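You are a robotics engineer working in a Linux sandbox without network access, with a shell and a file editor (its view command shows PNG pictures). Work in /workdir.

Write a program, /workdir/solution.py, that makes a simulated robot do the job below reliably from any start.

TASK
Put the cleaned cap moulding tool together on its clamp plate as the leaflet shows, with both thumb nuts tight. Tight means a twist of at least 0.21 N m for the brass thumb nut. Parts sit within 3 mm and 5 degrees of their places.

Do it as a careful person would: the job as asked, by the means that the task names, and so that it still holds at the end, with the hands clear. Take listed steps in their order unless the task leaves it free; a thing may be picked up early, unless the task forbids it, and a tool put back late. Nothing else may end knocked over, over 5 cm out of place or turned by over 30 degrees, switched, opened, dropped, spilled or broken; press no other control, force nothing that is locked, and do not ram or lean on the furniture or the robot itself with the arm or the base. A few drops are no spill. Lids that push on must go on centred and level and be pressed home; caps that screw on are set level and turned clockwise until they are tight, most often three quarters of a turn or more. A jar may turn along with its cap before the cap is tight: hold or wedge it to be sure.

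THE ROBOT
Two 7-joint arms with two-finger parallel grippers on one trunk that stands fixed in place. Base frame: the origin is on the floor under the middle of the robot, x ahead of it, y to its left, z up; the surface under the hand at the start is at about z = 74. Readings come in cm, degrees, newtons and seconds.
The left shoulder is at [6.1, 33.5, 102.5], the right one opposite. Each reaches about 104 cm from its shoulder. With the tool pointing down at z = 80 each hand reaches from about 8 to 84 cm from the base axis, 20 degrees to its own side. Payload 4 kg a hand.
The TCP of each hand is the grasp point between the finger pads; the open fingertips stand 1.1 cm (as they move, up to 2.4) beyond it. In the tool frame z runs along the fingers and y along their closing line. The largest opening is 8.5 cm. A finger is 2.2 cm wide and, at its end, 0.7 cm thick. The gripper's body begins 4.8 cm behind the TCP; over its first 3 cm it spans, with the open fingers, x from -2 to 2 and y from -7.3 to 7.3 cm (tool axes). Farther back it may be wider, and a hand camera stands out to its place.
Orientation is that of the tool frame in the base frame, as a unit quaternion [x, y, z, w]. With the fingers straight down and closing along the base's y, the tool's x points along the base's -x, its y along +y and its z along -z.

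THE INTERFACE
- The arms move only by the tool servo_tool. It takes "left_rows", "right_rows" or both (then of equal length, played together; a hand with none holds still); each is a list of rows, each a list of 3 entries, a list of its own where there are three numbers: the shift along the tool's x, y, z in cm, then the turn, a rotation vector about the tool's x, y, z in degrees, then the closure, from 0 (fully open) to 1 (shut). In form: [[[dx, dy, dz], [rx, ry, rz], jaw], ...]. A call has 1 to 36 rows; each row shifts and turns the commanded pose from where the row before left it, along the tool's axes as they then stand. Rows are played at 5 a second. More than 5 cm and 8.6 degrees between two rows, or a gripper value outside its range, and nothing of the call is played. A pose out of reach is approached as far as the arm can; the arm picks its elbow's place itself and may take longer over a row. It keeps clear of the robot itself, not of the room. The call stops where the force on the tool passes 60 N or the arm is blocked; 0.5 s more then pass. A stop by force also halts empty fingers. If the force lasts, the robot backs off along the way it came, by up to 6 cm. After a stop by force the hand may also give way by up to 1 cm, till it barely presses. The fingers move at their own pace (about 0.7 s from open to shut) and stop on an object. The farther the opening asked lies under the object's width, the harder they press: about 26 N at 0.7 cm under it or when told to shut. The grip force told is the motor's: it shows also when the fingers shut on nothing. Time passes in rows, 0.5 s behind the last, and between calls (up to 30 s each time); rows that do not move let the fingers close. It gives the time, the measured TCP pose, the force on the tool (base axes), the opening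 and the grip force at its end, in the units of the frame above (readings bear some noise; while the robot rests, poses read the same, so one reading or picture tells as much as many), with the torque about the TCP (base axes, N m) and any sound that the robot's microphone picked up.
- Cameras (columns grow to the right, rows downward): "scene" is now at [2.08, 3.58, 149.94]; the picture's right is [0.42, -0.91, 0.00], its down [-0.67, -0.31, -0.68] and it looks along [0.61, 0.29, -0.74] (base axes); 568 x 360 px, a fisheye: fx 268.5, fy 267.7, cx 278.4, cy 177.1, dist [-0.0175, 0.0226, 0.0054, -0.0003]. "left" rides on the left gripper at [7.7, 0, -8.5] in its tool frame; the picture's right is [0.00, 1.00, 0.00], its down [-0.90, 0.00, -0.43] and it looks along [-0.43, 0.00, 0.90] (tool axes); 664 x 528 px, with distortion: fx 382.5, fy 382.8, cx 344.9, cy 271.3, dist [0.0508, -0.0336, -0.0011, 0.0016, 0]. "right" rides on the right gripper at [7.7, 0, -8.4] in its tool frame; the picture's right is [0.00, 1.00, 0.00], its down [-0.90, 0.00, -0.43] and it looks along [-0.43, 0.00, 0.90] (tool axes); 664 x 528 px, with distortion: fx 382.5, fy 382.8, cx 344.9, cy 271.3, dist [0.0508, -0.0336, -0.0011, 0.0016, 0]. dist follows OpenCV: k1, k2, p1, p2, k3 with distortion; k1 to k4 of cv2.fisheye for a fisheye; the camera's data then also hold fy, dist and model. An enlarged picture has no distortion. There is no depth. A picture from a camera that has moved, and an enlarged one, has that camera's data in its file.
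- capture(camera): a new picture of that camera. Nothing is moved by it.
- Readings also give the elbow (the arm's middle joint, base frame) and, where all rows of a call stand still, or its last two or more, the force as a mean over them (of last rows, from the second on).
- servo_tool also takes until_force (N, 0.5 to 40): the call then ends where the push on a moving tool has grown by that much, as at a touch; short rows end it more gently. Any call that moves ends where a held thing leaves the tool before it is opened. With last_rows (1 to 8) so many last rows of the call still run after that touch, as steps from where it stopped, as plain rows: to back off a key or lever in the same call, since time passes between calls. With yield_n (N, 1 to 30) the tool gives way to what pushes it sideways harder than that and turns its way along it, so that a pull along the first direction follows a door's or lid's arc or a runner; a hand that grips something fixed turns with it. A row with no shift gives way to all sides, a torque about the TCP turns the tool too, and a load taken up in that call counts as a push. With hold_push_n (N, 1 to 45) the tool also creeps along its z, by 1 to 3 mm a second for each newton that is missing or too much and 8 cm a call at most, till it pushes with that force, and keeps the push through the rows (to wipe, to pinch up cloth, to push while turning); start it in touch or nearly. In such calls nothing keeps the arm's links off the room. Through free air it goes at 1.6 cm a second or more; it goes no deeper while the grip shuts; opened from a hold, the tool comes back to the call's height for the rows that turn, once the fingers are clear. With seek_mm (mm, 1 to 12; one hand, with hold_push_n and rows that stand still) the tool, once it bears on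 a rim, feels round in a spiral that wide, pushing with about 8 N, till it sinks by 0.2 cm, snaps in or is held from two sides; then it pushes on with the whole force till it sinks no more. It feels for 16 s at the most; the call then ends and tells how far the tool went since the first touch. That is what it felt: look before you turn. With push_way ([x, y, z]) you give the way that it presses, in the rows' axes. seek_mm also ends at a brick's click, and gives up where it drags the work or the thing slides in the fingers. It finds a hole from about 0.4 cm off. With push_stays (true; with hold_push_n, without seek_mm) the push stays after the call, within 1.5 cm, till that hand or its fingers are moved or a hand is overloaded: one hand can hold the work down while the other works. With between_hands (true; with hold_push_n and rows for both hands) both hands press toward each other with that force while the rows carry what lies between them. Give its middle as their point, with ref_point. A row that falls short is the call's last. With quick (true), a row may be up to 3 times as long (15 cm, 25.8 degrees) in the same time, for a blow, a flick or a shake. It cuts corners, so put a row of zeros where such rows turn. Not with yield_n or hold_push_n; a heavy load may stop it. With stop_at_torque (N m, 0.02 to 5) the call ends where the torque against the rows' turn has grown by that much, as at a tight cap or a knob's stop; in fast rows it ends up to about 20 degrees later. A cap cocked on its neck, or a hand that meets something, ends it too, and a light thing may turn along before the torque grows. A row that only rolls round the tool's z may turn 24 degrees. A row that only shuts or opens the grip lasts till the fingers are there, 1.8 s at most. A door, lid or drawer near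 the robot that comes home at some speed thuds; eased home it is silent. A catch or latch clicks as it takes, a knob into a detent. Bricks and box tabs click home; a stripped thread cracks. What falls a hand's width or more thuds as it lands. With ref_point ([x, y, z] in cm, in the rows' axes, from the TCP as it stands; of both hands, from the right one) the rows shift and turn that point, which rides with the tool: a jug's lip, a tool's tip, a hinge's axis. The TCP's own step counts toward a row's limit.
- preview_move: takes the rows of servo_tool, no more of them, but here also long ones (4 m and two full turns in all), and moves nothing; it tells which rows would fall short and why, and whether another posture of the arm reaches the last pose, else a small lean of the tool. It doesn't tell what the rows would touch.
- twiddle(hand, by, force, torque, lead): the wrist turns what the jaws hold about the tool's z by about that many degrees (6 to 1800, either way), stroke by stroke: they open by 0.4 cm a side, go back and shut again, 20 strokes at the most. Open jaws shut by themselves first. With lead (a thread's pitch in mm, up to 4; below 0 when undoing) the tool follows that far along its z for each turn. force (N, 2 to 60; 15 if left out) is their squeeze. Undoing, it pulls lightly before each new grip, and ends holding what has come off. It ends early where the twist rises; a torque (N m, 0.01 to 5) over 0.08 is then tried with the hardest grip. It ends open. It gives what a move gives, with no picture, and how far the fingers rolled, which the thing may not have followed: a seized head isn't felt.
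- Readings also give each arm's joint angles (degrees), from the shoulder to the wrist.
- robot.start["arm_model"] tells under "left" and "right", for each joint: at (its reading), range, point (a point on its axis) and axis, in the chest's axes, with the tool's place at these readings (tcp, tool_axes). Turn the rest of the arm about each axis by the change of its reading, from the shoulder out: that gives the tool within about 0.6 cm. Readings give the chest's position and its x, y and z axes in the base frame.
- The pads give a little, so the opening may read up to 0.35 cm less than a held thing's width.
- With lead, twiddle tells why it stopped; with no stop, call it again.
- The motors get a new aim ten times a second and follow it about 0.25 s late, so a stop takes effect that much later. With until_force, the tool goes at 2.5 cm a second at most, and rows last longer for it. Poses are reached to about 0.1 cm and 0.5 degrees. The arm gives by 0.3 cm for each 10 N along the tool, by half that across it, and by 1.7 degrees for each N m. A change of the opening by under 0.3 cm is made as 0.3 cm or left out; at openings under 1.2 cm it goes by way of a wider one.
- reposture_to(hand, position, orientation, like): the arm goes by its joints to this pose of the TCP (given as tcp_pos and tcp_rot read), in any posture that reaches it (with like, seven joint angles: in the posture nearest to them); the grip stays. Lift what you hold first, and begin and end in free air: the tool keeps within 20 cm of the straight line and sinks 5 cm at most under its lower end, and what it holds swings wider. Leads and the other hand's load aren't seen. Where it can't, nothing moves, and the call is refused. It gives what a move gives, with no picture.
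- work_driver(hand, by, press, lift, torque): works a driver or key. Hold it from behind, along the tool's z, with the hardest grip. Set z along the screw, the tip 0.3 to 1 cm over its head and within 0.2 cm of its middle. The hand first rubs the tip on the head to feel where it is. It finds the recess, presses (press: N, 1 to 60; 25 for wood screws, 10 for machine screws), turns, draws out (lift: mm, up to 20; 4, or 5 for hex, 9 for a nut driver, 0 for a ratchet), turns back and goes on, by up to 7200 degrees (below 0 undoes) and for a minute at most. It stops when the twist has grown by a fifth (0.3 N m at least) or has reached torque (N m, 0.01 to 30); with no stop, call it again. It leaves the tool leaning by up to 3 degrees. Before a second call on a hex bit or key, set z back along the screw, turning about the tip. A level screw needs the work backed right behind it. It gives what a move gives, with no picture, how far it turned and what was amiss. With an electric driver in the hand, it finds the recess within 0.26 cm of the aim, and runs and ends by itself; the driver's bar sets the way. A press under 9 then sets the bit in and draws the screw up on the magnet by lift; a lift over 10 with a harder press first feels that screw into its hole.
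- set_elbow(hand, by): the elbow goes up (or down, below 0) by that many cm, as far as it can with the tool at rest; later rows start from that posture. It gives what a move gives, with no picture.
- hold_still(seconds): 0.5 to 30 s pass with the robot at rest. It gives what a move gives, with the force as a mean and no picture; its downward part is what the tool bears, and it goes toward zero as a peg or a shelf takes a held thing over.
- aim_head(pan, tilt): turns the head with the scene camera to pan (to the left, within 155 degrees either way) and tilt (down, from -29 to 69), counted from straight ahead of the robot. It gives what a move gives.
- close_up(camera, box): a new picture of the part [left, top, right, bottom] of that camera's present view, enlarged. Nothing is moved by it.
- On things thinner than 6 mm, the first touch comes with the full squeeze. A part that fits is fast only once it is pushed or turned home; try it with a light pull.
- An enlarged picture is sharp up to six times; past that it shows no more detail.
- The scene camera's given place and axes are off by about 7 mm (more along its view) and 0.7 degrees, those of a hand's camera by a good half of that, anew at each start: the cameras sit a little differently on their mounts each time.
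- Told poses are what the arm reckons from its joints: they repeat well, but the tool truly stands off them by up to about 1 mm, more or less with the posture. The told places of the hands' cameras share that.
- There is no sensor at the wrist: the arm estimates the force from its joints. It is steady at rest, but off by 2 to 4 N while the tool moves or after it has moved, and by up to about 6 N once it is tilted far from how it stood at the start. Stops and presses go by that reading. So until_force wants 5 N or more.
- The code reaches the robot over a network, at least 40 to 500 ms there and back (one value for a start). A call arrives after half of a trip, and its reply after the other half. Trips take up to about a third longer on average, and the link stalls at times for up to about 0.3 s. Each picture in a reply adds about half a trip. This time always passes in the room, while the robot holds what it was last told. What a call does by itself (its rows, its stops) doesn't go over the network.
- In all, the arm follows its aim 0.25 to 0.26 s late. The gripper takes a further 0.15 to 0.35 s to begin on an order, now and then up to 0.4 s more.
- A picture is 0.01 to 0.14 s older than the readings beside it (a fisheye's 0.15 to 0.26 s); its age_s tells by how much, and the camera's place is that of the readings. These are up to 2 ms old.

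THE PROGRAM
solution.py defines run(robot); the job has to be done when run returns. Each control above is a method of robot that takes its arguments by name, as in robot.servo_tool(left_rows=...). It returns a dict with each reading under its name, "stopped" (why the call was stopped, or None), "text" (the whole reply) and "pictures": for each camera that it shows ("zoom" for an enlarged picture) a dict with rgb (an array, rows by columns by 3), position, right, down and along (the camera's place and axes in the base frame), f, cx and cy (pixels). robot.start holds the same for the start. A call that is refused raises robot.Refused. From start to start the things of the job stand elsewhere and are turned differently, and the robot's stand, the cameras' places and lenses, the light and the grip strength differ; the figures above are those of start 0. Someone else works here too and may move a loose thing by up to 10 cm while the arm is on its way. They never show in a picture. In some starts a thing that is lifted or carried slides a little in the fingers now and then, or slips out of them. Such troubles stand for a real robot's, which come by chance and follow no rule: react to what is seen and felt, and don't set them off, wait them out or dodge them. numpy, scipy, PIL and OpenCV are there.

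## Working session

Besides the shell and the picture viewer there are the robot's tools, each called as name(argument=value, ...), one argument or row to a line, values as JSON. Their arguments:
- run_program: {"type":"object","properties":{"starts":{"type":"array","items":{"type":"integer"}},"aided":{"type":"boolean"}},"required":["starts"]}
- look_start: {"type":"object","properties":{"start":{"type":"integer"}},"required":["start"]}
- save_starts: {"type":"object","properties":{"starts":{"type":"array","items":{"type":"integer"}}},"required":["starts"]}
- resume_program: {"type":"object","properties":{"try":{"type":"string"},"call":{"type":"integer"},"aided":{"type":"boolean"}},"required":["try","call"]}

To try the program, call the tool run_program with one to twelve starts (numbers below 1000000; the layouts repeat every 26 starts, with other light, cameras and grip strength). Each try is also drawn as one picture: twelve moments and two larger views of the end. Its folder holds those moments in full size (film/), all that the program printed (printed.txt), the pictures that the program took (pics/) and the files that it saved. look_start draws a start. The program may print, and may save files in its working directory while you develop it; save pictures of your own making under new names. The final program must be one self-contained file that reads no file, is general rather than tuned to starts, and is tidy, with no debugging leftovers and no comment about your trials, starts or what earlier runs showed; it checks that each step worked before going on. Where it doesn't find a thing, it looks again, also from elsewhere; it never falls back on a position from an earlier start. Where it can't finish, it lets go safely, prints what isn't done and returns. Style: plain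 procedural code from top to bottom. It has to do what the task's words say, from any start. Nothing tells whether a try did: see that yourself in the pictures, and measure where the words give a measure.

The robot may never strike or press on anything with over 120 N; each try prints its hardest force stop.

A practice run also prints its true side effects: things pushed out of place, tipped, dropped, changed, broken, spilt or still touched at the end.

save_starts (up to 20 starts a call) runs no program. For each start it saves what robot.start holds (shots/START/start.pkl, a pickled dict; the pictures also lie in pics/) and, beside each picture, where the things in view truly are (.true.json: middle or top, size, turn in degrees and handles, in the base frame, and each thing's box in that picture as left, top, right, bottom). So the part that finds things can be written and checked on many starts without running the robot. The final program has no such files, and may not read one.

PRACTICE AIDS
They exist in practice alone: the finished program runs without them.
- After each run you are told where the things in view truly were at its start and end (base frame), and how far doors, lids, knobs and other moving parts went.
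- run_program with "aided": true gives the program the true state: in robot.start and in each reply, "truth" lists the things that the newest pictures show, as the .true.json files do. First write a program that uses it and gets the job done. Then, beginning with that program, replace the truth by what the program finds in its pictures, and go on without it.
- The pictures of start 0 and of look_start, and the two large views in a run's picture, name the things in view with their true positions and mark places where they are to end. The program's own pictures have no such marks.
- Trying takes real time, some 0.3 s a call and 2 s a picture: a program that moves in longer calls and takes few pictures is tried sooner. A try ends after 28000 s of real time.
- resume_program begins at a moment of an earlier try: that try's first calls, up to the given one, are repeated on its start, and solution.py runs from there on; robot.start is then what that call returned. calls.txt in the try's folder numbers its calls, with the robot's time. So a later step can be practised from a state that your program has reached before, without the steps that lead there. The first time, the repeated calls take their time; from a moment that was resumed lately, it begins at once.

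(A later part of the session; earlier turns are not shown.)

```bash
cd /workdir; cat src/f_job.py
```

```text
# --------------------------------------------------------- looking for parts

PLATES = ("retainer plate", "cavity plate", "ejector plate", "core plate", "clamp plate")
SMALL = ("riser block", "locating ring", "cavity insert", "thumb nut", "stripper ring",
         "return spring", "core insert", "sprue bush", "pin holder", "bush holder", "ejector pin")
COUNTS = {name: len(seats) for name, seats, _, _ in STEPS} | {"pin holder": 2, "bush holder": 1}


def sweep(job, hand, places, height, points=None):
    """Views almost straight down from above these places, enlarged around the points if given."""
    take_turn(job, hand)
    set_gap(job, hand, FULL_GAP)
    views = []
    for x, y in places:
        camera = hand_pose((x, y, job.table + height), (90 * hand.side, 15, 0))
        hover(job, hand, camera @ pose(-CAMERA))
        views.append(look(job, hand, points))
    return views


def sweep_bench(job, near=54, far=70, offset=0):
    """Views of the whole bench, each hand taking its own half."""
    views = []
    for hand in job.hands:
        across = [hand.side * (y + offset) for y in (44, 29, 14, -1)]
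        places = [(near, y) for y in across] + [(far, y) for y in across[::-1]]
        views += sweep(job, hand, places, 31)
    return views


def survey(job):
    """Calibrate the hand cameras and find the clamp plate, the parts and what stands around."""
    views = sweep_bench(job)
    for hand in job.hands:
        own = [view for view in views if view.hand is hand]
        hand.white = mat_tint(own)
        align_on_fingers(hand, own)
    job.mat, job.bench = find_mat(views, job.table), find_bench(views, job.table)
    plates = []
    for name in PLATES:
        plates += find(job, views, name, 1, plates)
    if not plates or plates[-1].name != "clamp plate":
        views += sweep_bench(job, 47, 63, 7)
        plates += find(job, views, "clamp plate", 1, plates)
    if not plates or plates[-1].name != "clamp plate":
        raise Trouble("the clamp plate was not found")
    calibrate(job.hands, views, plates)
    clamp = plates.pop()
    job.table = job.mat.at[2, 3] = clamp.at[2, 3] - job.mat.shape.height
    job.assembly = [clamp] + [thing(name, clamp.at @ pose(place)) for name, place in POSTS]
    job.loose, job.around = plates, find_leaflet(job, views) + find_cloth(job, views)
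    job.around += [rib for plate in plates for rib in ribs_under(job, plate)]
    for name in SMALL:
        found = find(job, views, name, COUNTS[name], known(job))
        (job.around if is_holder(SHAPES[name]) else job.loose).extend(found)


def places_around(job, point):
    """The hand on that point's side, and places from which its camera sees all round the point."""
    x, y = np.clip(point[0], 40, 68), np.clip(point[1], -52, 52)
    hand = max(job.hands, key=lambda hand: hand.side * y - 4 * hand.parked)
    return hand, [(x + dx, y + dy * hand.side) for dx, dy in ((-7, 9), (3, 9), (3, -3), (-7, -3))]


def off_seat(job, seat, point):
    """How far that point is from the seat's axis."""
    return np.linalg.norm((carry(job.assembly[0].at, seat[:3, 3]) - point)[:2])


def left_at_seat(job, name, seat):
    return name in job.last_seen and off_seat(job, seat, job.last_seen[name]) < 4


def known(job):
    return job.assembly + job.loose + job.around


def patch_of(item):
    return pose(middle(item)) @ heading_of(item.at)


def inspect(job, name, patch, levels=()):
    """Look closely at a patch from four places; gives the part of that name there, or None."""
    corners = patch[:3, 3] + grid((1, 1, 0), 1) * (SHAPES[name].radius + 1.5)
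    views = sweep(job, *places_around(job, patch[:3, 3]), patch[2, 3] - job.table + 22, corners)
    fits = [match(job, views, name, patch, upright, levels) for upright in (True, False)]
    if fits[1]:
        fits.append(match(job, views, name, patch_of(fits[1]), True, levels))
    fits = [item for item in fits if item and item.score > SEEN and stands_free(item, known(job))]
    return max(fits, key=lambda item: item.merit, default=None)


def guesses(job, views, name):
    """Patches where a missing part may lie: where it matches, else where its colour shows."""
    found = find(job, views, name, 2, known(job))
    return [patch_of(item) for item in found] + candidates(job, views, name, 2, known(job))


def search(job, name, seat, entry):
    """Look for a missing part: around where it was last seen, then over the whole bench.

    Gives the part or None. One that was let go near its seat may also be stuck in it askew.
    """
    sweeps = [lambda: sweep_bench(job, 50, 66, 7), lambda: sweep_bench(job, 36, 58, 14)]
    if name in job.last_seen:
        sweeps.insert(0, lambda: sweep(job, *places_around(job, job.last_seen[name]), 27))
    views, tried = [], []
    for number, more in enumerate(sweeps):
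        views += more()
        places = [(patch, ()) for patch in guesses(job, views, name)]
        if number == 1 and left_at_seat(job, name, seat):
            home = job.assembly[0].at @ seat
            levels = home[2, 3] + np.arange(0, min(entry - seat[2, 3], 2) + 0.3, 0.4)
            places.insert(0, (shifted(home, UP * (SHAPES[name].height + 0.5)), levels.tolist()))
        for patch, levels in places:
            if levels or all(np.linalg.norm(patch[:2, 3] - other[:2, 3]) > 1 for other in tried):
                tried.append(patch)
                item = inspect(job, name, patch, levels)
                if item:
                    return item
    return None


# ---------------------------------------------------- measuring from close by


def locate(job, hand, item):
    """Measure where a loose part lies and which way up; tells whether it is still there."""
    holders, others = holders_of(job, item), without(job.assembly + job.loose, item)
    view = look(job, hand, np.vstack([hull(item) + (0.7, 0.7, 0), hull(item) - (0.7, 0.7, 0)]))
    rough, shape, fits = shrunk(view, middle(item)), item.shape, []
    level = abs(item.at[2, 2]) > 0.998
    lean = 0.1 if level else 3
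    slack = (0.2, 0.2, 0.02 + lean / 50, lean, lean, 2 if shape.size or not level else 0.01)
    ways = [item.at]
    if level and shape.tiers and not shape.two_way and not holders:
        ways.append(item.at @ flip(shape))
    for at in ways:
        group = [thing(item.name, at)] + holders
        shift, _ = best_shift([rough], group, grid((0.7, 0.7, 0), 0.06), blockers_in(view, others))
        change, score = refine([view], moved(group, pose(shift)), slack, others)
        fits.append((score, change @ shifted(at, shift)))
    score, item.at = max(fits, key=lambda fit: fit[0])
    return score > SEEN


def measure_held(job, hand, view):
    """Measure how the part sits in the fingers, which leave it free only in their own plane.

    A spring has no level rim to measure by, so it is taken to sit as it was gripped.
    """
    item, tried = hand.held, []
    if item.name == "return spring":
        return
    rough, pads = shrunk(view, middle(item)), hand.tool @ pose(UP * (tip_depth(hand.gap) - 0.5))
    shifts = grid((0.8, 0, 1.1), 0.06) @ hand.tool[:3, :3].T
    for angle in np.arange(-7, 8) * min(4, 12 / item.shape.radius):
        turned = moved([item], pads @ pose(turn=(0, angle, 0)) @ inverse(pads))
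        shift, score = best_shift([rough], turned, shifts, blockers_in(view, []))
        tried.append((score, thing(item.name, shifted(turned[0].at, shift))))
    slid = max(tried, key=lambda both: both[0])[1]
    fits = []
    for guess, loose, handicap in ((item, 1, 0), (slid, 4, 0.1)):
        slack = (0.06 * loose, 0.04, 0.03 * loose, 0.15, 0.5 * loose, 0.2)
        change, score = refine([view], [guess], slack, job.assembly, reach=0.15, frame=hand.tool)
        fits.append((score - handicap, change @ guess.at))
    score, item.at = max(fits, key=lambda fit: fit[0])
    hand.hold = inverse(hand.tool) @ item.at
    if score < 0.2:
        raise Trouble(f"the {item.name} is not seen where it should sit in the fingers")


def measure_assembly(job, view, others, turn):
    """Measure where the assembly stands, as this hand sees it; tells whether it was seen there."""
    rough, fits = shrunk(view, middle(job.assembly[-1])), []
    shifts = grid((0.5, 0.5, 0), 0.04)
    shift, _ = best_shift([rough], job.assembly, shifts, blockers_in(view, others))
    for start in (np.eye(4), pose(shift)):
        change, score = refine([view], moved(job.assembly, start),
                               (0.15, 0.15, 0.03, 0.005, 0.005, turn), others, reach=0.15)
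        fits.append((score, change @ start))
    score, change = max(fits, key=lambda fit: fit[0])
    if score > LIKELY:
        job.assembly = moved(job.assembly, change)
    return score > LIKELY


def refind_assembly(job, hand):
    """Look from higher up for the assembly, which has been moved."""
    hover(job, hand, shifted(hand.aim, UP * 8))
    view, clamp, tried = look(job, hand), job.assembly[0].at, []
    blockers = blockers_in(view, [hand.held] if hand.held else [])
    for angle in np.arange(-30, 31, 1.5):
        turned = moved(job.assembly, clamp @ spin(angle) @ inverse(clamp))
        shift, score = best_shift([view], turned, grid((11, 11, 0), 0.15), blockers)
        tried.append((score, moved(turned, pose(shift))))
    score, assembly = max(tried, key=lambda both: both[0])
    change, score = refine([view], assembly, (0.3, 0.3, 0.03, 0.005, 0.005, 1), blockers, 0.3)
    if score < LIKELY:
        raise Trouble("the assembly is not seen where it stood")
    job.assembly = moved(assembly, change)


def view_of_seat(job, hand, item, seat, highest=0.0):
    """A view of a part, also if it stands so much higher, together with what is around its seat."""
    around = carry(job.assembly[0].at @ seat, grid((2.6, 2.6, 0), 2.5))
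    part = [hull(item) + UP * height for height in (-0.5, highest + 0.5)]
    return look(job, hand, np.vstack(part + [around]))


def height_over_seat(job, hand, name, seat, highest=0.0):
    """How high such a part is seen over that seat, up to the highest, or None if none is seen.

    Edges of the assembly that show where the part would hide them count against it.
    """
    item = thing(name, job.assembly[0].at @ seat)
    view = view_of_seat(job, hand, item, seat, highest)
    measure_assembly(job, view, [item], 0.1)
    home, slack, fits = job.assembly[0].at @ seat, (0.02, 0.02, 0.04, 0.2, 0.2, 0.2), []
    for height in np.arange(0, highest + 0.01, 0.15):
        item.at = shifted(home, UP * height)
        change, score = refine([view], [item], slack, job.assembly, 0.12)
        fits.append((score, change @ item.at))
    score, item.at = max(fits, key=lambda fit: fit[0])
    points, tangents = seen_edges(view, job.assembly, blockers_in(view, []))
    behind = hidden(view, points, [item])
    score -= quality([view], [(points[behind], tangents[behind])], np.eye(4)) / 2
    return item.at[2, 3] - home[2, 3] if score > SEEN else None


def check_seat(job, name, seat, highest):
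    """Look at a seat from above, if need be from two sides; gives height_over_seat."""
    point = middle(thing(name, job.assembly[0].at @ seat)) + UP * highest
    hand = places_around(job, point)[0]
    take_turn(job, hand)
    set_gap(job, hand, FULL_GAP)
    for yaw in (90, 135):
        hover(job, hand, hand_pose(point, (yaw * hand.side, 0, 0)) @ pose(-8 * UP))
        height = height_over_seat(job, hand, name, seat, highest)
        if height is not None:
            return height
    return None


# ------------------------------------------------------------ moving the parts


def is_home(name, height):
    """Whether a part so high over its seat counts as in it. A spring falls home along its pin."""
    return height < (0.9 if name == "return spring" else 0.3)


def give_up_place(job, item, reason):
    """Forget where a part lies, so that it is looked for again."""
    job.loose, job.last_seen[item.name] = without(job.loose, item), middle(item)
    raise Trouble(reason)


def descend(job, hand, goal):
    """Bring open fingers down to the goal; tells whether they got there, or all but."""
    for step in (0.4, 0.2):
        glide(job, hand, goal, step, until_force=8)
        if np.linalg.norm(hand.tool[:3, 3] - goal[:3, 3]) < 0.3:
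            return True
    return False


def pick(job, item, move):
    """Take a part up. Its place is measured again from just above it."""
    hand, grip, planned = move.hand, move.grip, item.at
    take_turn(job, hand)
    set_gap(job, hand, grip.width + SPARE)
    hover(job, hand, item.at @ move.source @ grip.at @ pose(-5 * UP))
    if not locate(job, hand, item):
        give_up_place(job, item, f"the {item.name} is no longer where it was")
    if lean_of(inverse(planned) @ item.at) > 12:
        raise Trouble(f"the {item.name} lies otherwise than it seemed from afar")
    goal = item.at @ move.source @ grip.at
    hover(job, hand, goal)
    if not descend(job, hand, goal):
        hand.failed.append(goal)
        give_up_place(job, item, f"the fingers met something beside the {item.name}")
    set_gap(job, hand, 0)
    if not -0.38 < hand.gap - grip.width < 0.15:
        set_gap(job, hand, grip.width + SPARE)
        give_up_place(job, item, f"the fingers missed the {item.name}")
    job.loose = without(job.loose, item)
    hand.held, hand.hold, hand.width = item, inverse(hand.tool) @ item.at @ move.source, grip.width
    # The pads have turned the part square to themselves and drawn it to the middle.
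    hand.hold[:3, :3], hand.hold[1, 3] = grip.at[:3, :3].T, inverse(grip.at)[1, 3]
    item.at = hand.tool @ hand.hold


def release(job, hand):
    """Open the fingers a little, and rise to where the camera sees the part."""
    job.last_seen[hand.held.name], hand.held = middle(hand.held), None
    set_gap(job, hand, hand.width + SPARE)
    hover(job, hand, hand.aim @ pose(-5 * UP))


def set_down(job, hand, goal):
    """Put the held part on the bench. One that does not stand on its foot may roll away."""
    item = hand.held
    hover(job, hand, goal @ inverse(hand.hold))
    glide(job, hand, shifted(goal @ inverse(hand.hold), -0.1 * UP), 0.15, until_force=5)
    release(job, hand)
    if lean_of(goal) < 25:
        item.at = pose(middle(item)) @ heading_of(goal)
        item.at = resting(item, hull(thing(item.name, goal))[:, 2].min())
        job.loose.append(item)


def push_aside(job, item, push):
    """Push a part that has no room for the fingers into the open."""
    hand, way = push.hand, push.shift / np.linalg.norm(push.shift)
    take_turn(job, hand)
    set_gap(job, hand, 0)
    hover(job, hand, push.start)
    if descend(job, hand, push.start):
        glide(job, hand, shifted(push.start, push.shift + way), 0.4, until_force=25)
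        item.at = shifted(item.at, (hand.tool - push.start)[:3, 3] - way)
        glide(job, hand, shifted(hand.aim, -0.5 * way), 0.5)
    else:
        hand.failed.append(push.start)


def let_go(job):
    """Set down what a hand still holds: on a free spot, or else on what is below it."""
    for hand in job.hands:
        if hand.held:
            goal = plan_rest(job, hand)
            if goal is None:
                glide(job, hand, shifted(hand.aim, -20 * UP), 0.3, until_force=6)
                release(job, hand)
            else:
                set_down(job, hand, goal)


def over_seat(job, hand, seat, height):
    """The tool's pose that has the held part so high over its seat."""
    return shifted(job.assembly[0].at @ seat @ inverse(hand.hold), UP * height)


def line_up(job, hand, seat, clear):
    """Measure the held part and its seat in one picture, and bring the part over the seat.

    A plate waits beside the assembly for the picture, so as not to hide it.
    """
    item = hand.held
    for _ in range(3):
        aside = job.assembly[0].at[:3, 1] * 9 * is_plate(item.shape)
        above = over_seat(job, hand, seat, clear + 1.5)
        hover(job, hand, shifted(above, -aside * np.sign(aside[0])))
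        view, hold = view_of_seat(job, hand, item, seat), hand.hold
        measure_held(job, hand, view)
        if not measure_assembly(job, view, [item], 0.4 if item.shape.size else 0.1):
            refind_assembly(job, hand)
        elif lean_of(inverse(hold) @ hand.hold) < 3:
            break
    hover(job, hand, over_seat(job, hand, seat, clear + 1.5))


def lowest_hold(job, hand, seat, clear):
    """The part's pose at which the hand comes down on the assembly; from there it slides home."""
    below = [item for item in job.assembly if item.shape.size or item.name == "pillar"]
    for height in np.arange(0, min(0.85, clear - 0.3), 0.1):
        tool = over_seat(job, hand, seat, height + 0.1)
        if distances(below, carry(tool, hand_points(hand.width)), 1).min() > 0.02:
            room = distances(job.assembly, carry(tool, hand_points(hand.width + SPARE)), 1).min()
            if room > -0.15 and strain(hand, tool).max() < 1.05:
                return shifted(seat, UP * height)
    raise Trouble(f"the {hand.held.name} has slid too far in the fingers")


def height_left(job, hand, seat):
    return hand.tool[2, 3] - over_seat(job, hand, seat, 0)[2, 3]


def press_down(job, hand, seat, step, force):
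    """Go straight down until the held part bears."""
    way = over_seat(job, hand, seat, -0.25)[2, 3] - hand.aim[2, 3]
    glide(job, hand, shifted(hand.aim, UP * way), step, until_force=force)


def lower(job, hand, seat, clear):
    """Lower the held part till it bears, feeling for its guides; tells whether it is home."""
    item = hand.held
    glide(job, hand, over_seat(job, hand, seat, clear + 0.5), 0.5)
    press_down(job, hand, seat, 0.2, 8)
    for seeks_left in (2, 1, 0):
        if not is_home(item.name, height_left(job, hand, seat)):
            press_down(job, hand, seat, 0.12, 10)
        if not is_home(item.name, height_left(job, hand, seat)):
            measure_held(job, hand, view_of_seat(job, hand, item, seat))
        height = height_left(job, hand, seat)
        if is_home(item.name, height):
            return True
        if seeks_left:
            play(job, hand, [hand.aim] * 3, hold_push_n=10, seek_mm=3,
                 push_way=(-hand.tool[2, :3]).tolist())
            hand.aim = hand.tool
        if height_left(job, hand, seat) > height - 0.15:
            break
    return False


def insert(job, hand, seat, entry):
    """Bring the held part into its seat, which is a pose on the clamp plate."""
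    for _ in range(2):
        line_up(job, hand, seat, entry - seat[2, 3])
        lowest = lowest_hold(job, hand, seat, entry - seat[2, 3])
        if lower(job, hand, lowest, entry - lowest[2, 3]):
            return
    hand.failed.append(over_seat(job, hand, seat, 0))
    raise Trouble(f"the {hand.held.name} did not go home")


def twiddle(job, hand, roll):
    """Turn the nut on for a while, then the wrist back to that roll; tells if the nut resisted."""
    stopped = read(job, job.robot.twiddle(hand=hand.name, by=1800, force=20, lead=NUT_PITCH,
                                          torque=NUT_TORQUE))
    hand.aim, hand.jaw = hand.tool, 1 - hand.gap / FULL_GAP
    back = hand.side * (roll - hand.roll)
    angles = np.linspace(0, back, int(abs(back) / 8) + 2)[1:]
    play(job, hand, [hand.aim @ spin(angle) for angle in angles])
    return bool(stopped)


def reach_round_nut(job, hand, seat, height):
    """Bring the open fingers round the nut, with their tips so high over its seat."""
    place = carry(job.assembly[0].at @ seat, UP * (height + tip_depth(hand.width)))
    descend(job, hand, shifted(hand.aim, place - hand.aim[:3, 3]))


def twist_taken(job, hand):
    """Grip the nut hard and ease it on clockwise till it resists; gives the most twist felt."""
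    at_rest, most = hand.twist, 0.0
    set_gap(job, hand, 0)
    for _ in range(14):
        play(job, hand, [hand.aim @ spin(angle) for angle in (2.5, 5)])
        most = max(most, hand.twist - at_rest)
        if most > NUT_PROOF:
            break
    set_gap(job, hand, hand.width + SPARE)
    return most


def screw_down(job, hand, seat):
    """Turn the nut on its thread till it takes the twist and is seen down on the plate."""
    job.last_seen["thumb nut"], hand.held = middle(hand.held), None
    roll = hand.roll
    for number in range(7):
        if twiddle(job, hand, roll) or number > 2:
            reach_round_nut(job, hand, seat, 0.4)
            taken = twist_taken(job, hand)
            hover(job, hand, hand.aim @ pose(-5 * UP))
            height = height_over_seat(job, hand, "thumb nut", seat, 1.8)
            if height is None:
                raise Trouble("the thumb nut is not seen on its stud")
            if is_home("thumb nut", height) and taken > NUT_PROOF:
                print(f"A thumb nut is down and resists a twist of {taken:.2f} N m.")
                return
        reach_round_nut(job, hand, seat, NUT_TRAVEL)
    raise Trouble("the thumb nut did not come tight")


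def choose(job, name, seat):
    """The loose parts of that name: first one on the seat, then the one most to the seat's side."""
    frame = inverse(job.assembly[0].at)
    return sorted((item for item in job.loose if item.name == name),
                  key=lambda item: (off_seat(job, seat, middle(item)) > 2,
                                    -seat[0, 3] * carry(frame, middle(item))[0]))


def recover(job, name, seat, entry):
    """Look for a missing part, over its seat if it was last seen there; tells if it is home."""
    highest = entry - seat[2, 3]
    height = check_seat(job, name, seat, highest) if left_at_seat(job, name, seat) else None
    if height is None:
        item = search(job, name, seat, entry)
    elif is_home(name, height) and name != "thumb nut":
        return True
    else:
        item = thing(name, shifted(job.assembly[0].at @ seat, UP * height))
    job.loose += [item] if item else []
    return False


def deliver(job, item, move, seat, entry):
    """Pick a part up and fit it; tells whether it is then seen in its seat."""
    hand, turned = move.hand, seat @ heading_of(inverse(job.assembly[0].at) @ move.goal)
    pick(job, item, move)
    if item.name != "thumb nut":
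        insert(job, hand, turned, entry)
        release(job, hand)
        return height_over_seat(job, hand, item.name, seat) is not None
    if off_seat(job, seat, middle(item)) > 0.5 or lean_of(item.at) > 4:
        insert(job, hand, shifted(turned, UP * NUT_TRAVEL), entry)
    screw_down(job, hand, seat)
    return True


def advance(job, parts, seat, entry):
    """Take one of these parts to its seat, or else to a handier place; tells if it is home."""
    for item in parts:
        move = plan_move(job, item, seat, entry)
        if move and move.seats:
            return deliver(job, item, move, seat, entry)
        if move:
            pick(job, item, move)
            set_down(job, move.hand, move.goal)
            return False
    push = plan_push(job, parts[0], seat, entry)
    if push:
        push_aside(job, parts[0], push)
    give_up_place(job, parts[0], f"the {parts[0].name} could not be gripped where it lay")


def fit_part(job, name, seat, entry):
    """Bring one part of that name into its seat, trying again after mishaps."""
    vain_searches = 0
    for _ in range(14):
        try:
            let_go(job)
            missing = sum(item.name == name for item in job.loose + job.assembly) < COUNTS[name]
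            home = missing and recover(job, name, seat, entry)
            parts = choose(job, name, seat)
            if home or (parts and advance(job, parts, seat, entry)):
                job.assembly.append(thing(name, job.assembly[0].at @ seat))
                return
            vain_searches += not parts
        except (Trouble, job.robot.Refused) as trouble:
            print(f"Trying again: {trouble}.")
        if vain_searches == 2:
            raise Trouble(f"the {name} was not found")
    raise Trouble(f"the {name} could not be fitted")


# ------------------------------------------------------------------- the job


def begin(robot):
    """The record of the job: the two hands and what is known of the bench."""
    job = Record(robot=robot, hands=[], table=74.0, mat=None, bench=None, assembly=[], loose=[],
                 around=[], last_seen={})
    for name, side in (("right", -1), ("left", 1)):
        job.hands.append(Record(
            name=name, side=side, shoulder=robot.start["chest position"] + SHOULDER * (1, side, 1),
            lens=robot.start["pictures"][name], mount=np.eye(4), white=None, jaw=0.0, held=None,
            parked=False, failed=[]))
    read(job, robot.start)
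    for hand in job.hands:
        hand.aim, hand.eye = hand.tool, inverse(hand.tool) @ told_pose(hand.lens)
    return job


def stand_clear(job):
    """Let go of everything and take both hands away from the work."""
    for _ in range(3):
        try:
            let_go(job)
            for hand in job.hands:
                if not hand.parked:
                    park(job, hand)
            return
        except (Trouble, job.robot.Refused) as trouble:
            print(f"While standing clear: {trouble}.")


def run(robot):
    job = begin(robot)
    to_do = [(name, pose((x, 0, level)), entry)
             for name, seats, level, entry in STEPS for x in seats]
    try:
        survey(job)
        while to_do:
            fit_part(job, *to_do[0])
            to_do.pop(0)
        print("The tool is assembled and both thumb nuts are tight.")
    except (Trouble, robot.Refused) as trouble:
        print(f"Stopped: {trouble}. Not fitted: {', '.join(name for name, _, _ in to_do)}.")
    stand_clear(job)
```

```bash
cd /workdir; cat src/c_survey.py
```

```text
# --------------------------------------------------- finding things on the bench

MAP_CORNER, MAP_CELL, MAP_SIZE = np.array([14.0, -72.0]), 0.25, (344, 576)
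SURE, LIKELY = 0.58, 0.3  # merit of a match from afar
SEEN = 0.38  # agreement with the edges in a close view
LEAFLET_LEAN = 24
MOUND = ((0.3, 2), (1.5, 4.5), (4, 7), (7, 9.5))  # how high cloth may lie so far in from its edge


def map_point(cell):
    return MAP_CORNER + MAP_CELL * np.asarray(cell)


def tint_map(views, tint, level, others=()):
    """From above, on a plane at that level: the share of the views that show the tint there.

    What the other things cover of that tint is left out.
    """
    shown, seen = np.zeros((2, *MAP_SIZE[::-1]), np.float32)
    corners = np.float32([(0, 0), (40, 0), (40, 40), (0, 40)])
    outlines = [hull(item) for item in others
                if item.name == "leaflet" or tint in (item.shape.tint, "shade")]
    for view in views:
        labels = labels_of(view).copy()
        for points in outlines:
            points = points[carry(inverse(camera_of(view)), points)[:, 2] > 4]
            if len(points) > 2:
                polygon = cv2.convexHull(project(view, points).astype(np.int32))
                cv2.fillConvexPoly(labels, polygon, UNSEEN)
                cv2.polylines(labels, [polygon], True, UNSEEN, 7)
        square = np.float32(corners + (camera_of(view)[:2, 3] - MAP_CORNER) / MAP_CELL - 20)
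        pixels = np.float32(project(view, np.c_[map_point(square), np.full(4, level)]))
        labels = cv2.warpPerspective(labels, cv2.getPerspectiveTransform(square, pixels), MAP_SIZE,
                                     flags=cv2.INTER_NEAREST | cv2.WARP_INVERSE_MAP,
                                     borderValue=UNSEEN)
        shown += labels == LABEL[tint]
        seen += labels != UNSEEN
    return shown / (seen + 0.7)


def patches(views, shape, level, count, others):
    """The places and headings where a patch of the shape's colour and size stands out most."""
    share = tint_map(views, shape.tint, level, others)
    half = shape.half if shape.size else np.full(2, 0.85 * shape.tiers[-1][0])
    inner = np.maximum(2 * np.round(half / MAP_CELL - 0.5) + 1, 3).astype(int)
    outer = inner + 6
    side = int(np.hypot(*MAP_SIZE))
    best, heading = np.full(share.shape, -1, np.float32), np.zeros(share.shape)
    for angle in np.arange(0, 180, min(5, 40 / half.max())) if shape.size else [0]:
        turn = cv2.getRotationMatrix2D(tuple(np.array(MAP_SIZE) / 2), float(angle), 1)
        turn[:, 2] += (side - np.array(MAP_SIZE)) // 2
        turned = cv2.warpAffine(share, turn, (side, side))
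        within, around = (cv2.boxFilter(turned, -1, tuple(size.tolist()), normalize=False)
                          for size in (inner, outer))
        merit = within / inner.prod() - 0.7 * (around - within) / (outer.prod() - inner.prod())
        merit = cv2.warpAffine(merit, turn, MAP_SIZE, flags=cv2.INTER_LINEAR | cv2.WARP_INVERSE_MAP)
        heading[merit > best] = angle
        best = np.maximum(best, merit)
    found = []
    while len(found) < count and best.max() > 0.08:
        row, column = np.unravel_index(best.argmax(), best.shape)
        found.append(pose((*map_point((column, row)), level), (0, 0, heading[row, column])))
        cv2.circle(best, (int(column), int(row)), int(max(6, half.max() / MAP_CELL)), -1, -1)
    return found


def views_of(views, item, count=4):
    """The views that show most of a thing, nearest first."""
    points = hull(item)
    shares = [np.mean(label_at(view, points) != UNSEEN) for view in views]
    ranked = sorted(zip(shares, views), key=lambda both: -both[0] * scale_at(both[1], middle(item)))
    return [view for share, view in ranked[:count] if share > 0.4]


def tint_share(views, item):
    """How much of the thing's top shows its own colour. A holder's top is the mat's colour."""
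    shape = item.shape
    points = grid((*shape.half, shape.height / 2), min(shape.half.min() / 5, 0.3))
    points = carry(item.at, points + UP * shape.height / 2)
    points = points[distance(item, points) < -0.03]
    points = points[points[:, 2] > points[:, 2].max() - 0.35]
    labels = np.concatenate([label_at(view, points) for view in views])
    own = [LABEL[shape.tint]] + [LABEL["mat"]] * is_holder(shape)
    return np.isin(labels, own).sum() / (1 + np.sum(labels != UNSEEN))


def levels_under(job, place, shape):
    """The heights of the surfaces that a part at this place may rest on."""
    levels = [job.table]
    for item in [job.mat] + job.assembly + [part for part in job.loose if part.shape.size]:
        local = np.abs(carry(inverse(item.at), place)[:2]) - item.shape.half
        if item.shape.size and local.max() < shape.half.min() + 0.5:
            if item is job.mat and local.max() < -shape.radius - 0.5:
                levels = []
            levels.append(item.at[2, 3] + item.shape.height)
    on_ribs = job.table + job.mat.shape.height + SHAPES["rib"].height
    return levels + [on_ribs] * is_plate(shape)


def ribs_under(job, plate):
    """The two ribs of the mat on which a plate waits, if it does."""
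    level, x = job.table + job.mat.shape.height, 4.8 if plate.shape.half[0] < 8 else 6.0
    ribs = [thing("rib", plate.at @ pose((side * x, 0, level - plate.at[2, 3])))
            for side in (-1, 1)]
    return ribs if plate.at[2, 3] > level + 0.4 else []


def stances(shape, upright):
    """The orientations in which to look for a part: the upright ones, or all the others."""
    if shape.size:
        headings = [spin(step * 6 / shape.half.max()) for step in range(-2, 3)]
        if upright:
            return headings
        leans = [pose(turn=(roll, pitch / shape.half[0], 0))
                 for roll, pitch in product((-18, -8, 0, 8, 18), (-30, 0, 30))]
        tips = [] if is_plate(shape) else [np.eye(4), pose(turn=(90, 0, 0)), pose(turn=(0, 90, 0))]
        return ([heading @ lean for heading in headings for lean in leans]
                + [spin(angle) @ tip for tip in tips for angle in range(0, 180, 4)])
    if upright:
        return [np.eye(4)] + ([] if shape.two_way else [pose(turn=(180, 0, 0))])
    leans = (15, 32, 50, 70, 90) + (() if shape.two_way else (108, 130, 150, 165))
    return [spin(angle) @ pose(turn=(0, lean, 0)) for lean in leans
            for angle in range(0, 360, 15 if shape.radius < 2.5 else 8)]


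def holders_of(job, item):
    """The holder that a part stands in, as a list of one or none."""
    return [holder for holder in job.around if is_holder(holder.shape)
            and np.linalg.norm(holder.at[:3, 3] - item.at[:3, 3]) < 0.7]


def match(job, views, name, patch, upright, levels=()):
    """The best pose for that part at a patch, with its score by edges and its merit, or None.

    Its lowest point is sought at the levels given, or else on the surfaces that are there.
    """
    shape, tried = SHAPES[name], []
    centred = pose(-UP * shape.height / 2)
    views = views_of(views, thing(name, patch @ centred @ centred))
    if not views:
        return None
    rough = [shrunk(view, patch[:3, 3]) for view in views]
    span = 1.0 if upright else 0.8 + min(shape.radius, 4) / 3
    shifts = grid((span, span, 0), 0.12)
    for level in levels or levels_under(job, patch[:3, 3], shape):
        for stance in stances(shape, upright):
            item = thing(name, patch @ stance @ centred)
            item.at = resting(item, level)
            shift, score = best_shift(rough, [item] + holders_of(job, item), shifts)
            sunk = distance(job.mat, middle(item)[None] + shift)[0] < -0.2
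            tried.append((score - sunk, thing(name, shifted(item.at, shift))))
    fits = [item for _, item in sorted(tried, key=lambda both: -both[0])[:2 if upright else 6]]
    rise, lean = (0.02, 0.002) if upright else (0.1, 6)
    for item in fits:
        for reach in (0.25,) if upright else (0.25, 0.2):
            change, item.score = refine(views, [item] + holders_of(job, item),
                                        (0.3, 0.3, rise, lean, lean, 3), reach=reach)
            item.at = change @ item.at
        item.merit = item.score * min(1, 0.3 + 1.4 * tint_share(rough, item)) * (1 + 0.1 * upright)
    return max(fits, key=lambda item: item.merit)


def candidates(job, views, name, count, others):
    """So many patches on the bench where such a part may lie, clear of the other things."""
    shape = SHAPES[name]
    level = job.table + 1.1 + shape.height * (0.5 if is_holder(shape) else 0.9)
    found = [pose((*holder.at[:2, 3], level)) for holder in job.around
             if (name, holder.name) == ("ejector pin", "pin holder")]
    found += [patch for patch in patches(views, shape, level, count + 8, others)
              if cv2.pointPolygonTest(job.bench, patch[:2, 3].tolist(), False) > 0]
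    return [patch for patch in found if is_vacant(patch, shape, others)][:count]


def is_vacant(patch, shape, others):
    inside = carry(patch, [(0, 0, -0.3), (0, 0, -shape.height / 2)])
    return distances(others, inside, 1).max() > 0.35


def stands_free(item, others):
    return distances(others, hull(item), 1).min() > -0.25


def find(job, views, name, count, others):
    """Up to so many parts of that name, clear of the other things, the surest first."""
    shape, found = SHAPES[name], []
    places = candidates(job, views, name, 3 * count + 8, others)
    for upright in (True,) if is_holder(shape) or name == "clamp plate" else (True, False):
        tries = len(places) if upright else count + 2
        for patch in places:
            sure = [item for item in found if item.merit > SURE]
            if len(sure) < count and tries and is_vacant(patch, shape, sure):
                tries -= 1
                item = match(job, views, name, patch, upright)
                if item and item.merit > LIKELY and stands_free(item, others):
                    found = [other for other in found
                             if other.merit > item.merit or apart(item, other)]
                    found += [item] * all(apart(item, other) for other in found)
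    return sorted(found, key=lambda item: -item.merit)[:count]


def apart(item, other):
    return np.linalg.norm(middle(item) - middle(other)) > 1.5


def find_bench(views, table):
    """The outline of the table top, as far as it was seen."""
    plain = sum(tint_map(views, tint, table) for tint in ("mat", "wood")) > 0.5
    plain = cv2.morphologyEx(plain.astype(np.uint8), cv2.MORPH_OPEN, np.ones((7, 7)))
    return cv2.convexHull(np.float32(map_point(np.argwhere(plain)[:, ::-1])))


def find_mat(views, table):
    green = tint_map(views, "mat", table + 1.2) + tint_map(views, "shade", table + 1.2) > 0.5
    green = cv2.morphologyEx(green.astype(np.uint8), cv2.MORPH_OPEN, np.ones((3, 3)))
    count, parts, sizes, _ = cv2.connectedComponentsWithStats(green)
    cells = np.argwhere(np.isin(parts, [n for n in range(1, count) if sizes[n, 4] > 400]))
    centre, (a, b), angle = cv2.minAreaRect(np.float32(cells[:, ::-1]))
    return thing("mat", pose((*map_point(centre), table), (0, 0, angle if a > b else angle + 90)))


def find_leaflet(job, views):
    """The leaflet, from its white strip behind the mat, as a list of one or none."""
    back = job.mat.at @ spin(0 if job.mat.at[0, 1] > 0 else 180)
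    cells = np.moveaxis(np.mgrid[:MAP_SIZE[1], :MAP_SIZE[0]][::-1], 0, -1)
    x, y = np.moveaxis((map_point(cells) - back[:2, 3]) @ back[:2, :2], -1, 0)
    behind = np.abs(y - job.mat.shape.half[1] - 6.5) < 6
    white = behind & (tint_map(views, "steel", job.table) > 0.45)
    white = cv2.morphologyEx(white.astype(np.uint8), cv2.MORPH_CLOSE, np.ones((5, 5)))
    count, parts, sizes, _ = cv2.connectedComponentsWithStats(white)
    merits = [sizes[n, 4] * (abs(x[parts == n].mean()) < 25) for n in range(1, count)]
    if max(merits, default=0) < 500:
        return []
    sheet = parts == 1 + np.argmax(merits)
    foot = np.percentile(y[sheet], 1.5)
    ends = np.percentile(x[sheet & (y < foot + 1.5)], (1, 99))
    return [thing("leaflet", back @ pose((ends.mean(), foot, 0), (-LEAFLET_LEAN, 0, 0)))]


def find_cloth(job, views):
    """Large blue heaps beside the mat, covered by stepped mounds."""
    blue = (tint_map(views, "blue", job.table + 2) > 0.5).astype(np.uint8)
    depth = cv2.distanceTransform(cv2.morphologyEx(blue, cv2.MORPH_CLOSE, np.ones((3, 3))),
                                  cv2.DIST_L2, 5) * MAP_CELL
    mounds = []
    while len(mounds) < 14 and depth.max() > 2:
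        row, column = np.unravel_index(depth.argmax(), depth.shape)
        radius, place = float(depth[row, column]), (*map_point((column, row)), job.table)
        cv2.circle(depth, (int(column), int(row)), int(0.7 * radius / MAP_CELL), 0, -1)
        if distance(job.mat, np.array([place]))[0] > 1:
            tiers = [(radius - inset, 0, top) for inset, top in MOUND if radius > inset + 0.4]
            mounds.append(thing("cloth", pose(place), solid("blue", tiers=tiers)))
    return mounds


def align_on_fingers(hand, views):
    """Shift a hand camera's mount so that the fingertips appear where they are."""
    for span, step in ((0.9, 0.075), (0.2, 0.025)):
        shifts, scores = grid((span, span, span), step), 0
        for view in views:
            points, tangents = fingertip_edges(view.gap)
            axes = view.tool[:3, :3].T
            scores += edge_scores(view, carry(view.tool, points), tangents @ axes, shifts @ axes)
        seen = views[0].tool[:3, :3] @ shifts[np.argmax(scores)]
        hand.mount = hand.mount @ pose(-seen @ camera_of(views[0])[:3, :3])


def calibrate(hands, views, landmarks):
    """Solve together for both cameras' mounts and for the places of the landmarks."""
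    size = 6 * (len(hands) + len(landmarks))
    slack = [0.5] * 6 * len(hands) + [2, 2, 2, 0.005, 0.005, 3] * len(landmarks)
    for reach in (8, 7, 6, 5, 4, 3, 3, 2, 2):
        matrix, vector = np.diag(1 / np.array(slack) ** 2), np.zeros(size)
        for view in views:
            points, tangents = fingertip_edges(view.gap)
            curves = [(None, carry(view.tool, points), tangents @ view.tool[:3, :3].T)]
            curves += [(number, *seen_edges(view, [item], blockers_in(view, [])))
                       for number, item in enumerate(landmarks, len(hands))]
            camera, own = camera_of(view), 6 * hands.index(view.hand)
            for number, points, tangents in curves:
                if len(points) < 30:
                    continue
                offsets, slopes = edge_terms(view, points, tangents, reach)
                rows = np.zeros((len(points), size))
                in_base = -twist_slopes(slopes, points, camera[:3, 3])
                rows[:, own:own + 6] = in_base @ np.kron(np.eye(2), camera[:3, :3])
                if number:
                    centre = middle(landmarks[number - len(hands)])
                    rows[:, 6 * number:6 * number + 6] = twist_slopes(slopes, points, centre)
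                matrix += rows.T @ rows
                vector += rows.T @ offsets
        steps = np.linalg.solve(matrix, vector).reshape(-1, 6)
        for hand, step in zip(hands, steps):
            hand.mount = hand.mount @ pose(step[:3], step[3:])
        for item, step in zip(landmarks, steps[len(hands):]):
            item.at = twist(step, middle(item)) @ item.at
```

```bash
cd /workdir; cat runs/025_start53/printed.txt; sed -n 395,450p runs/025_start53/calls.txt | cut -c1-260; ls runs/025_start53
```

```text
A thumb nut is down and resists a twist of 0.50 N m.
Trying again: the thumb nut slipped out of the fingers.
Trying again: row 1 steps farther than a row can; nothing moved.
Trying again: row 1 steps farther than a row can; nothing moved.
A thumb nut is down and resists a twist of 0.38 N m.
The tool is assembled and both thumb nuts are tight.
395 1019.6 s servo_tool
396 1020.0 s close_up
397 1034.9 s servo_tool
398 1036.7 s servo_tool
399 1040.9 s servo_tool
400 1041.2 s close_up
401 1043.1 s servo_tool
402 1045.5 s servo_tool
403 1046.9 s servo_tool
404 1053.2 s servo_tool
405 1061.2 s servo_tool
406 1064.2 s servo_tool
407 1070.4 s servo_tool
408 1075.3 s servo_tool
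409 1078.5 s servo_tool
410 1080.0 s servo_tool
411 1081.8 s servo_tool
412 1086.4 s servo_tool
413 1087.4 s servo_tool
414 1090.1 s servo_tool
415 1090.3 s capture
416 1092.4 s servo_tool
417 1092.6 s capture
418 1094.9 s servo_tool
419 1095.2 s capture
420 1097.2 s servo_tool
421 1097.5 s capture
422 1112.1 s servo_tool
423 1114.1 s servo_tool
424 1114.5 s close_up
425 1116.5 s servo_tool
426 1116.8 s close_up
427 1119.6 s servo_tool
428 1119.8 s close_up
429 1122.6 s servo_tool
430 1122.9 s close_up
431 1139.9 s servo_tool
432 1140.9 s servo_tool
433 1148.5 s servo_tool
434 1148.8 s close_up
435 1150.7 s servo_tool
436 1153.3 s servo_tool
437 1154.7 s servo_tool
438 1159.9 s servo_tool
439 1162.7 s servo_tool
440 1164.1 s servo_tool
441 1166.0 s servo_tool
442 1170.6 s servo_tool
443 1171.6 s servo_tool
444 1174.2 s servo_tool
445 1174.5 s capture
446 1176.6 s servo_tool
447 1176.9 s capture
448 1179.0 s servo_tool
449 1179.3 s capture
450 1181.2 s servo_tool
calls.txt
film
film.png
pics
printed.txt
solution.py
```

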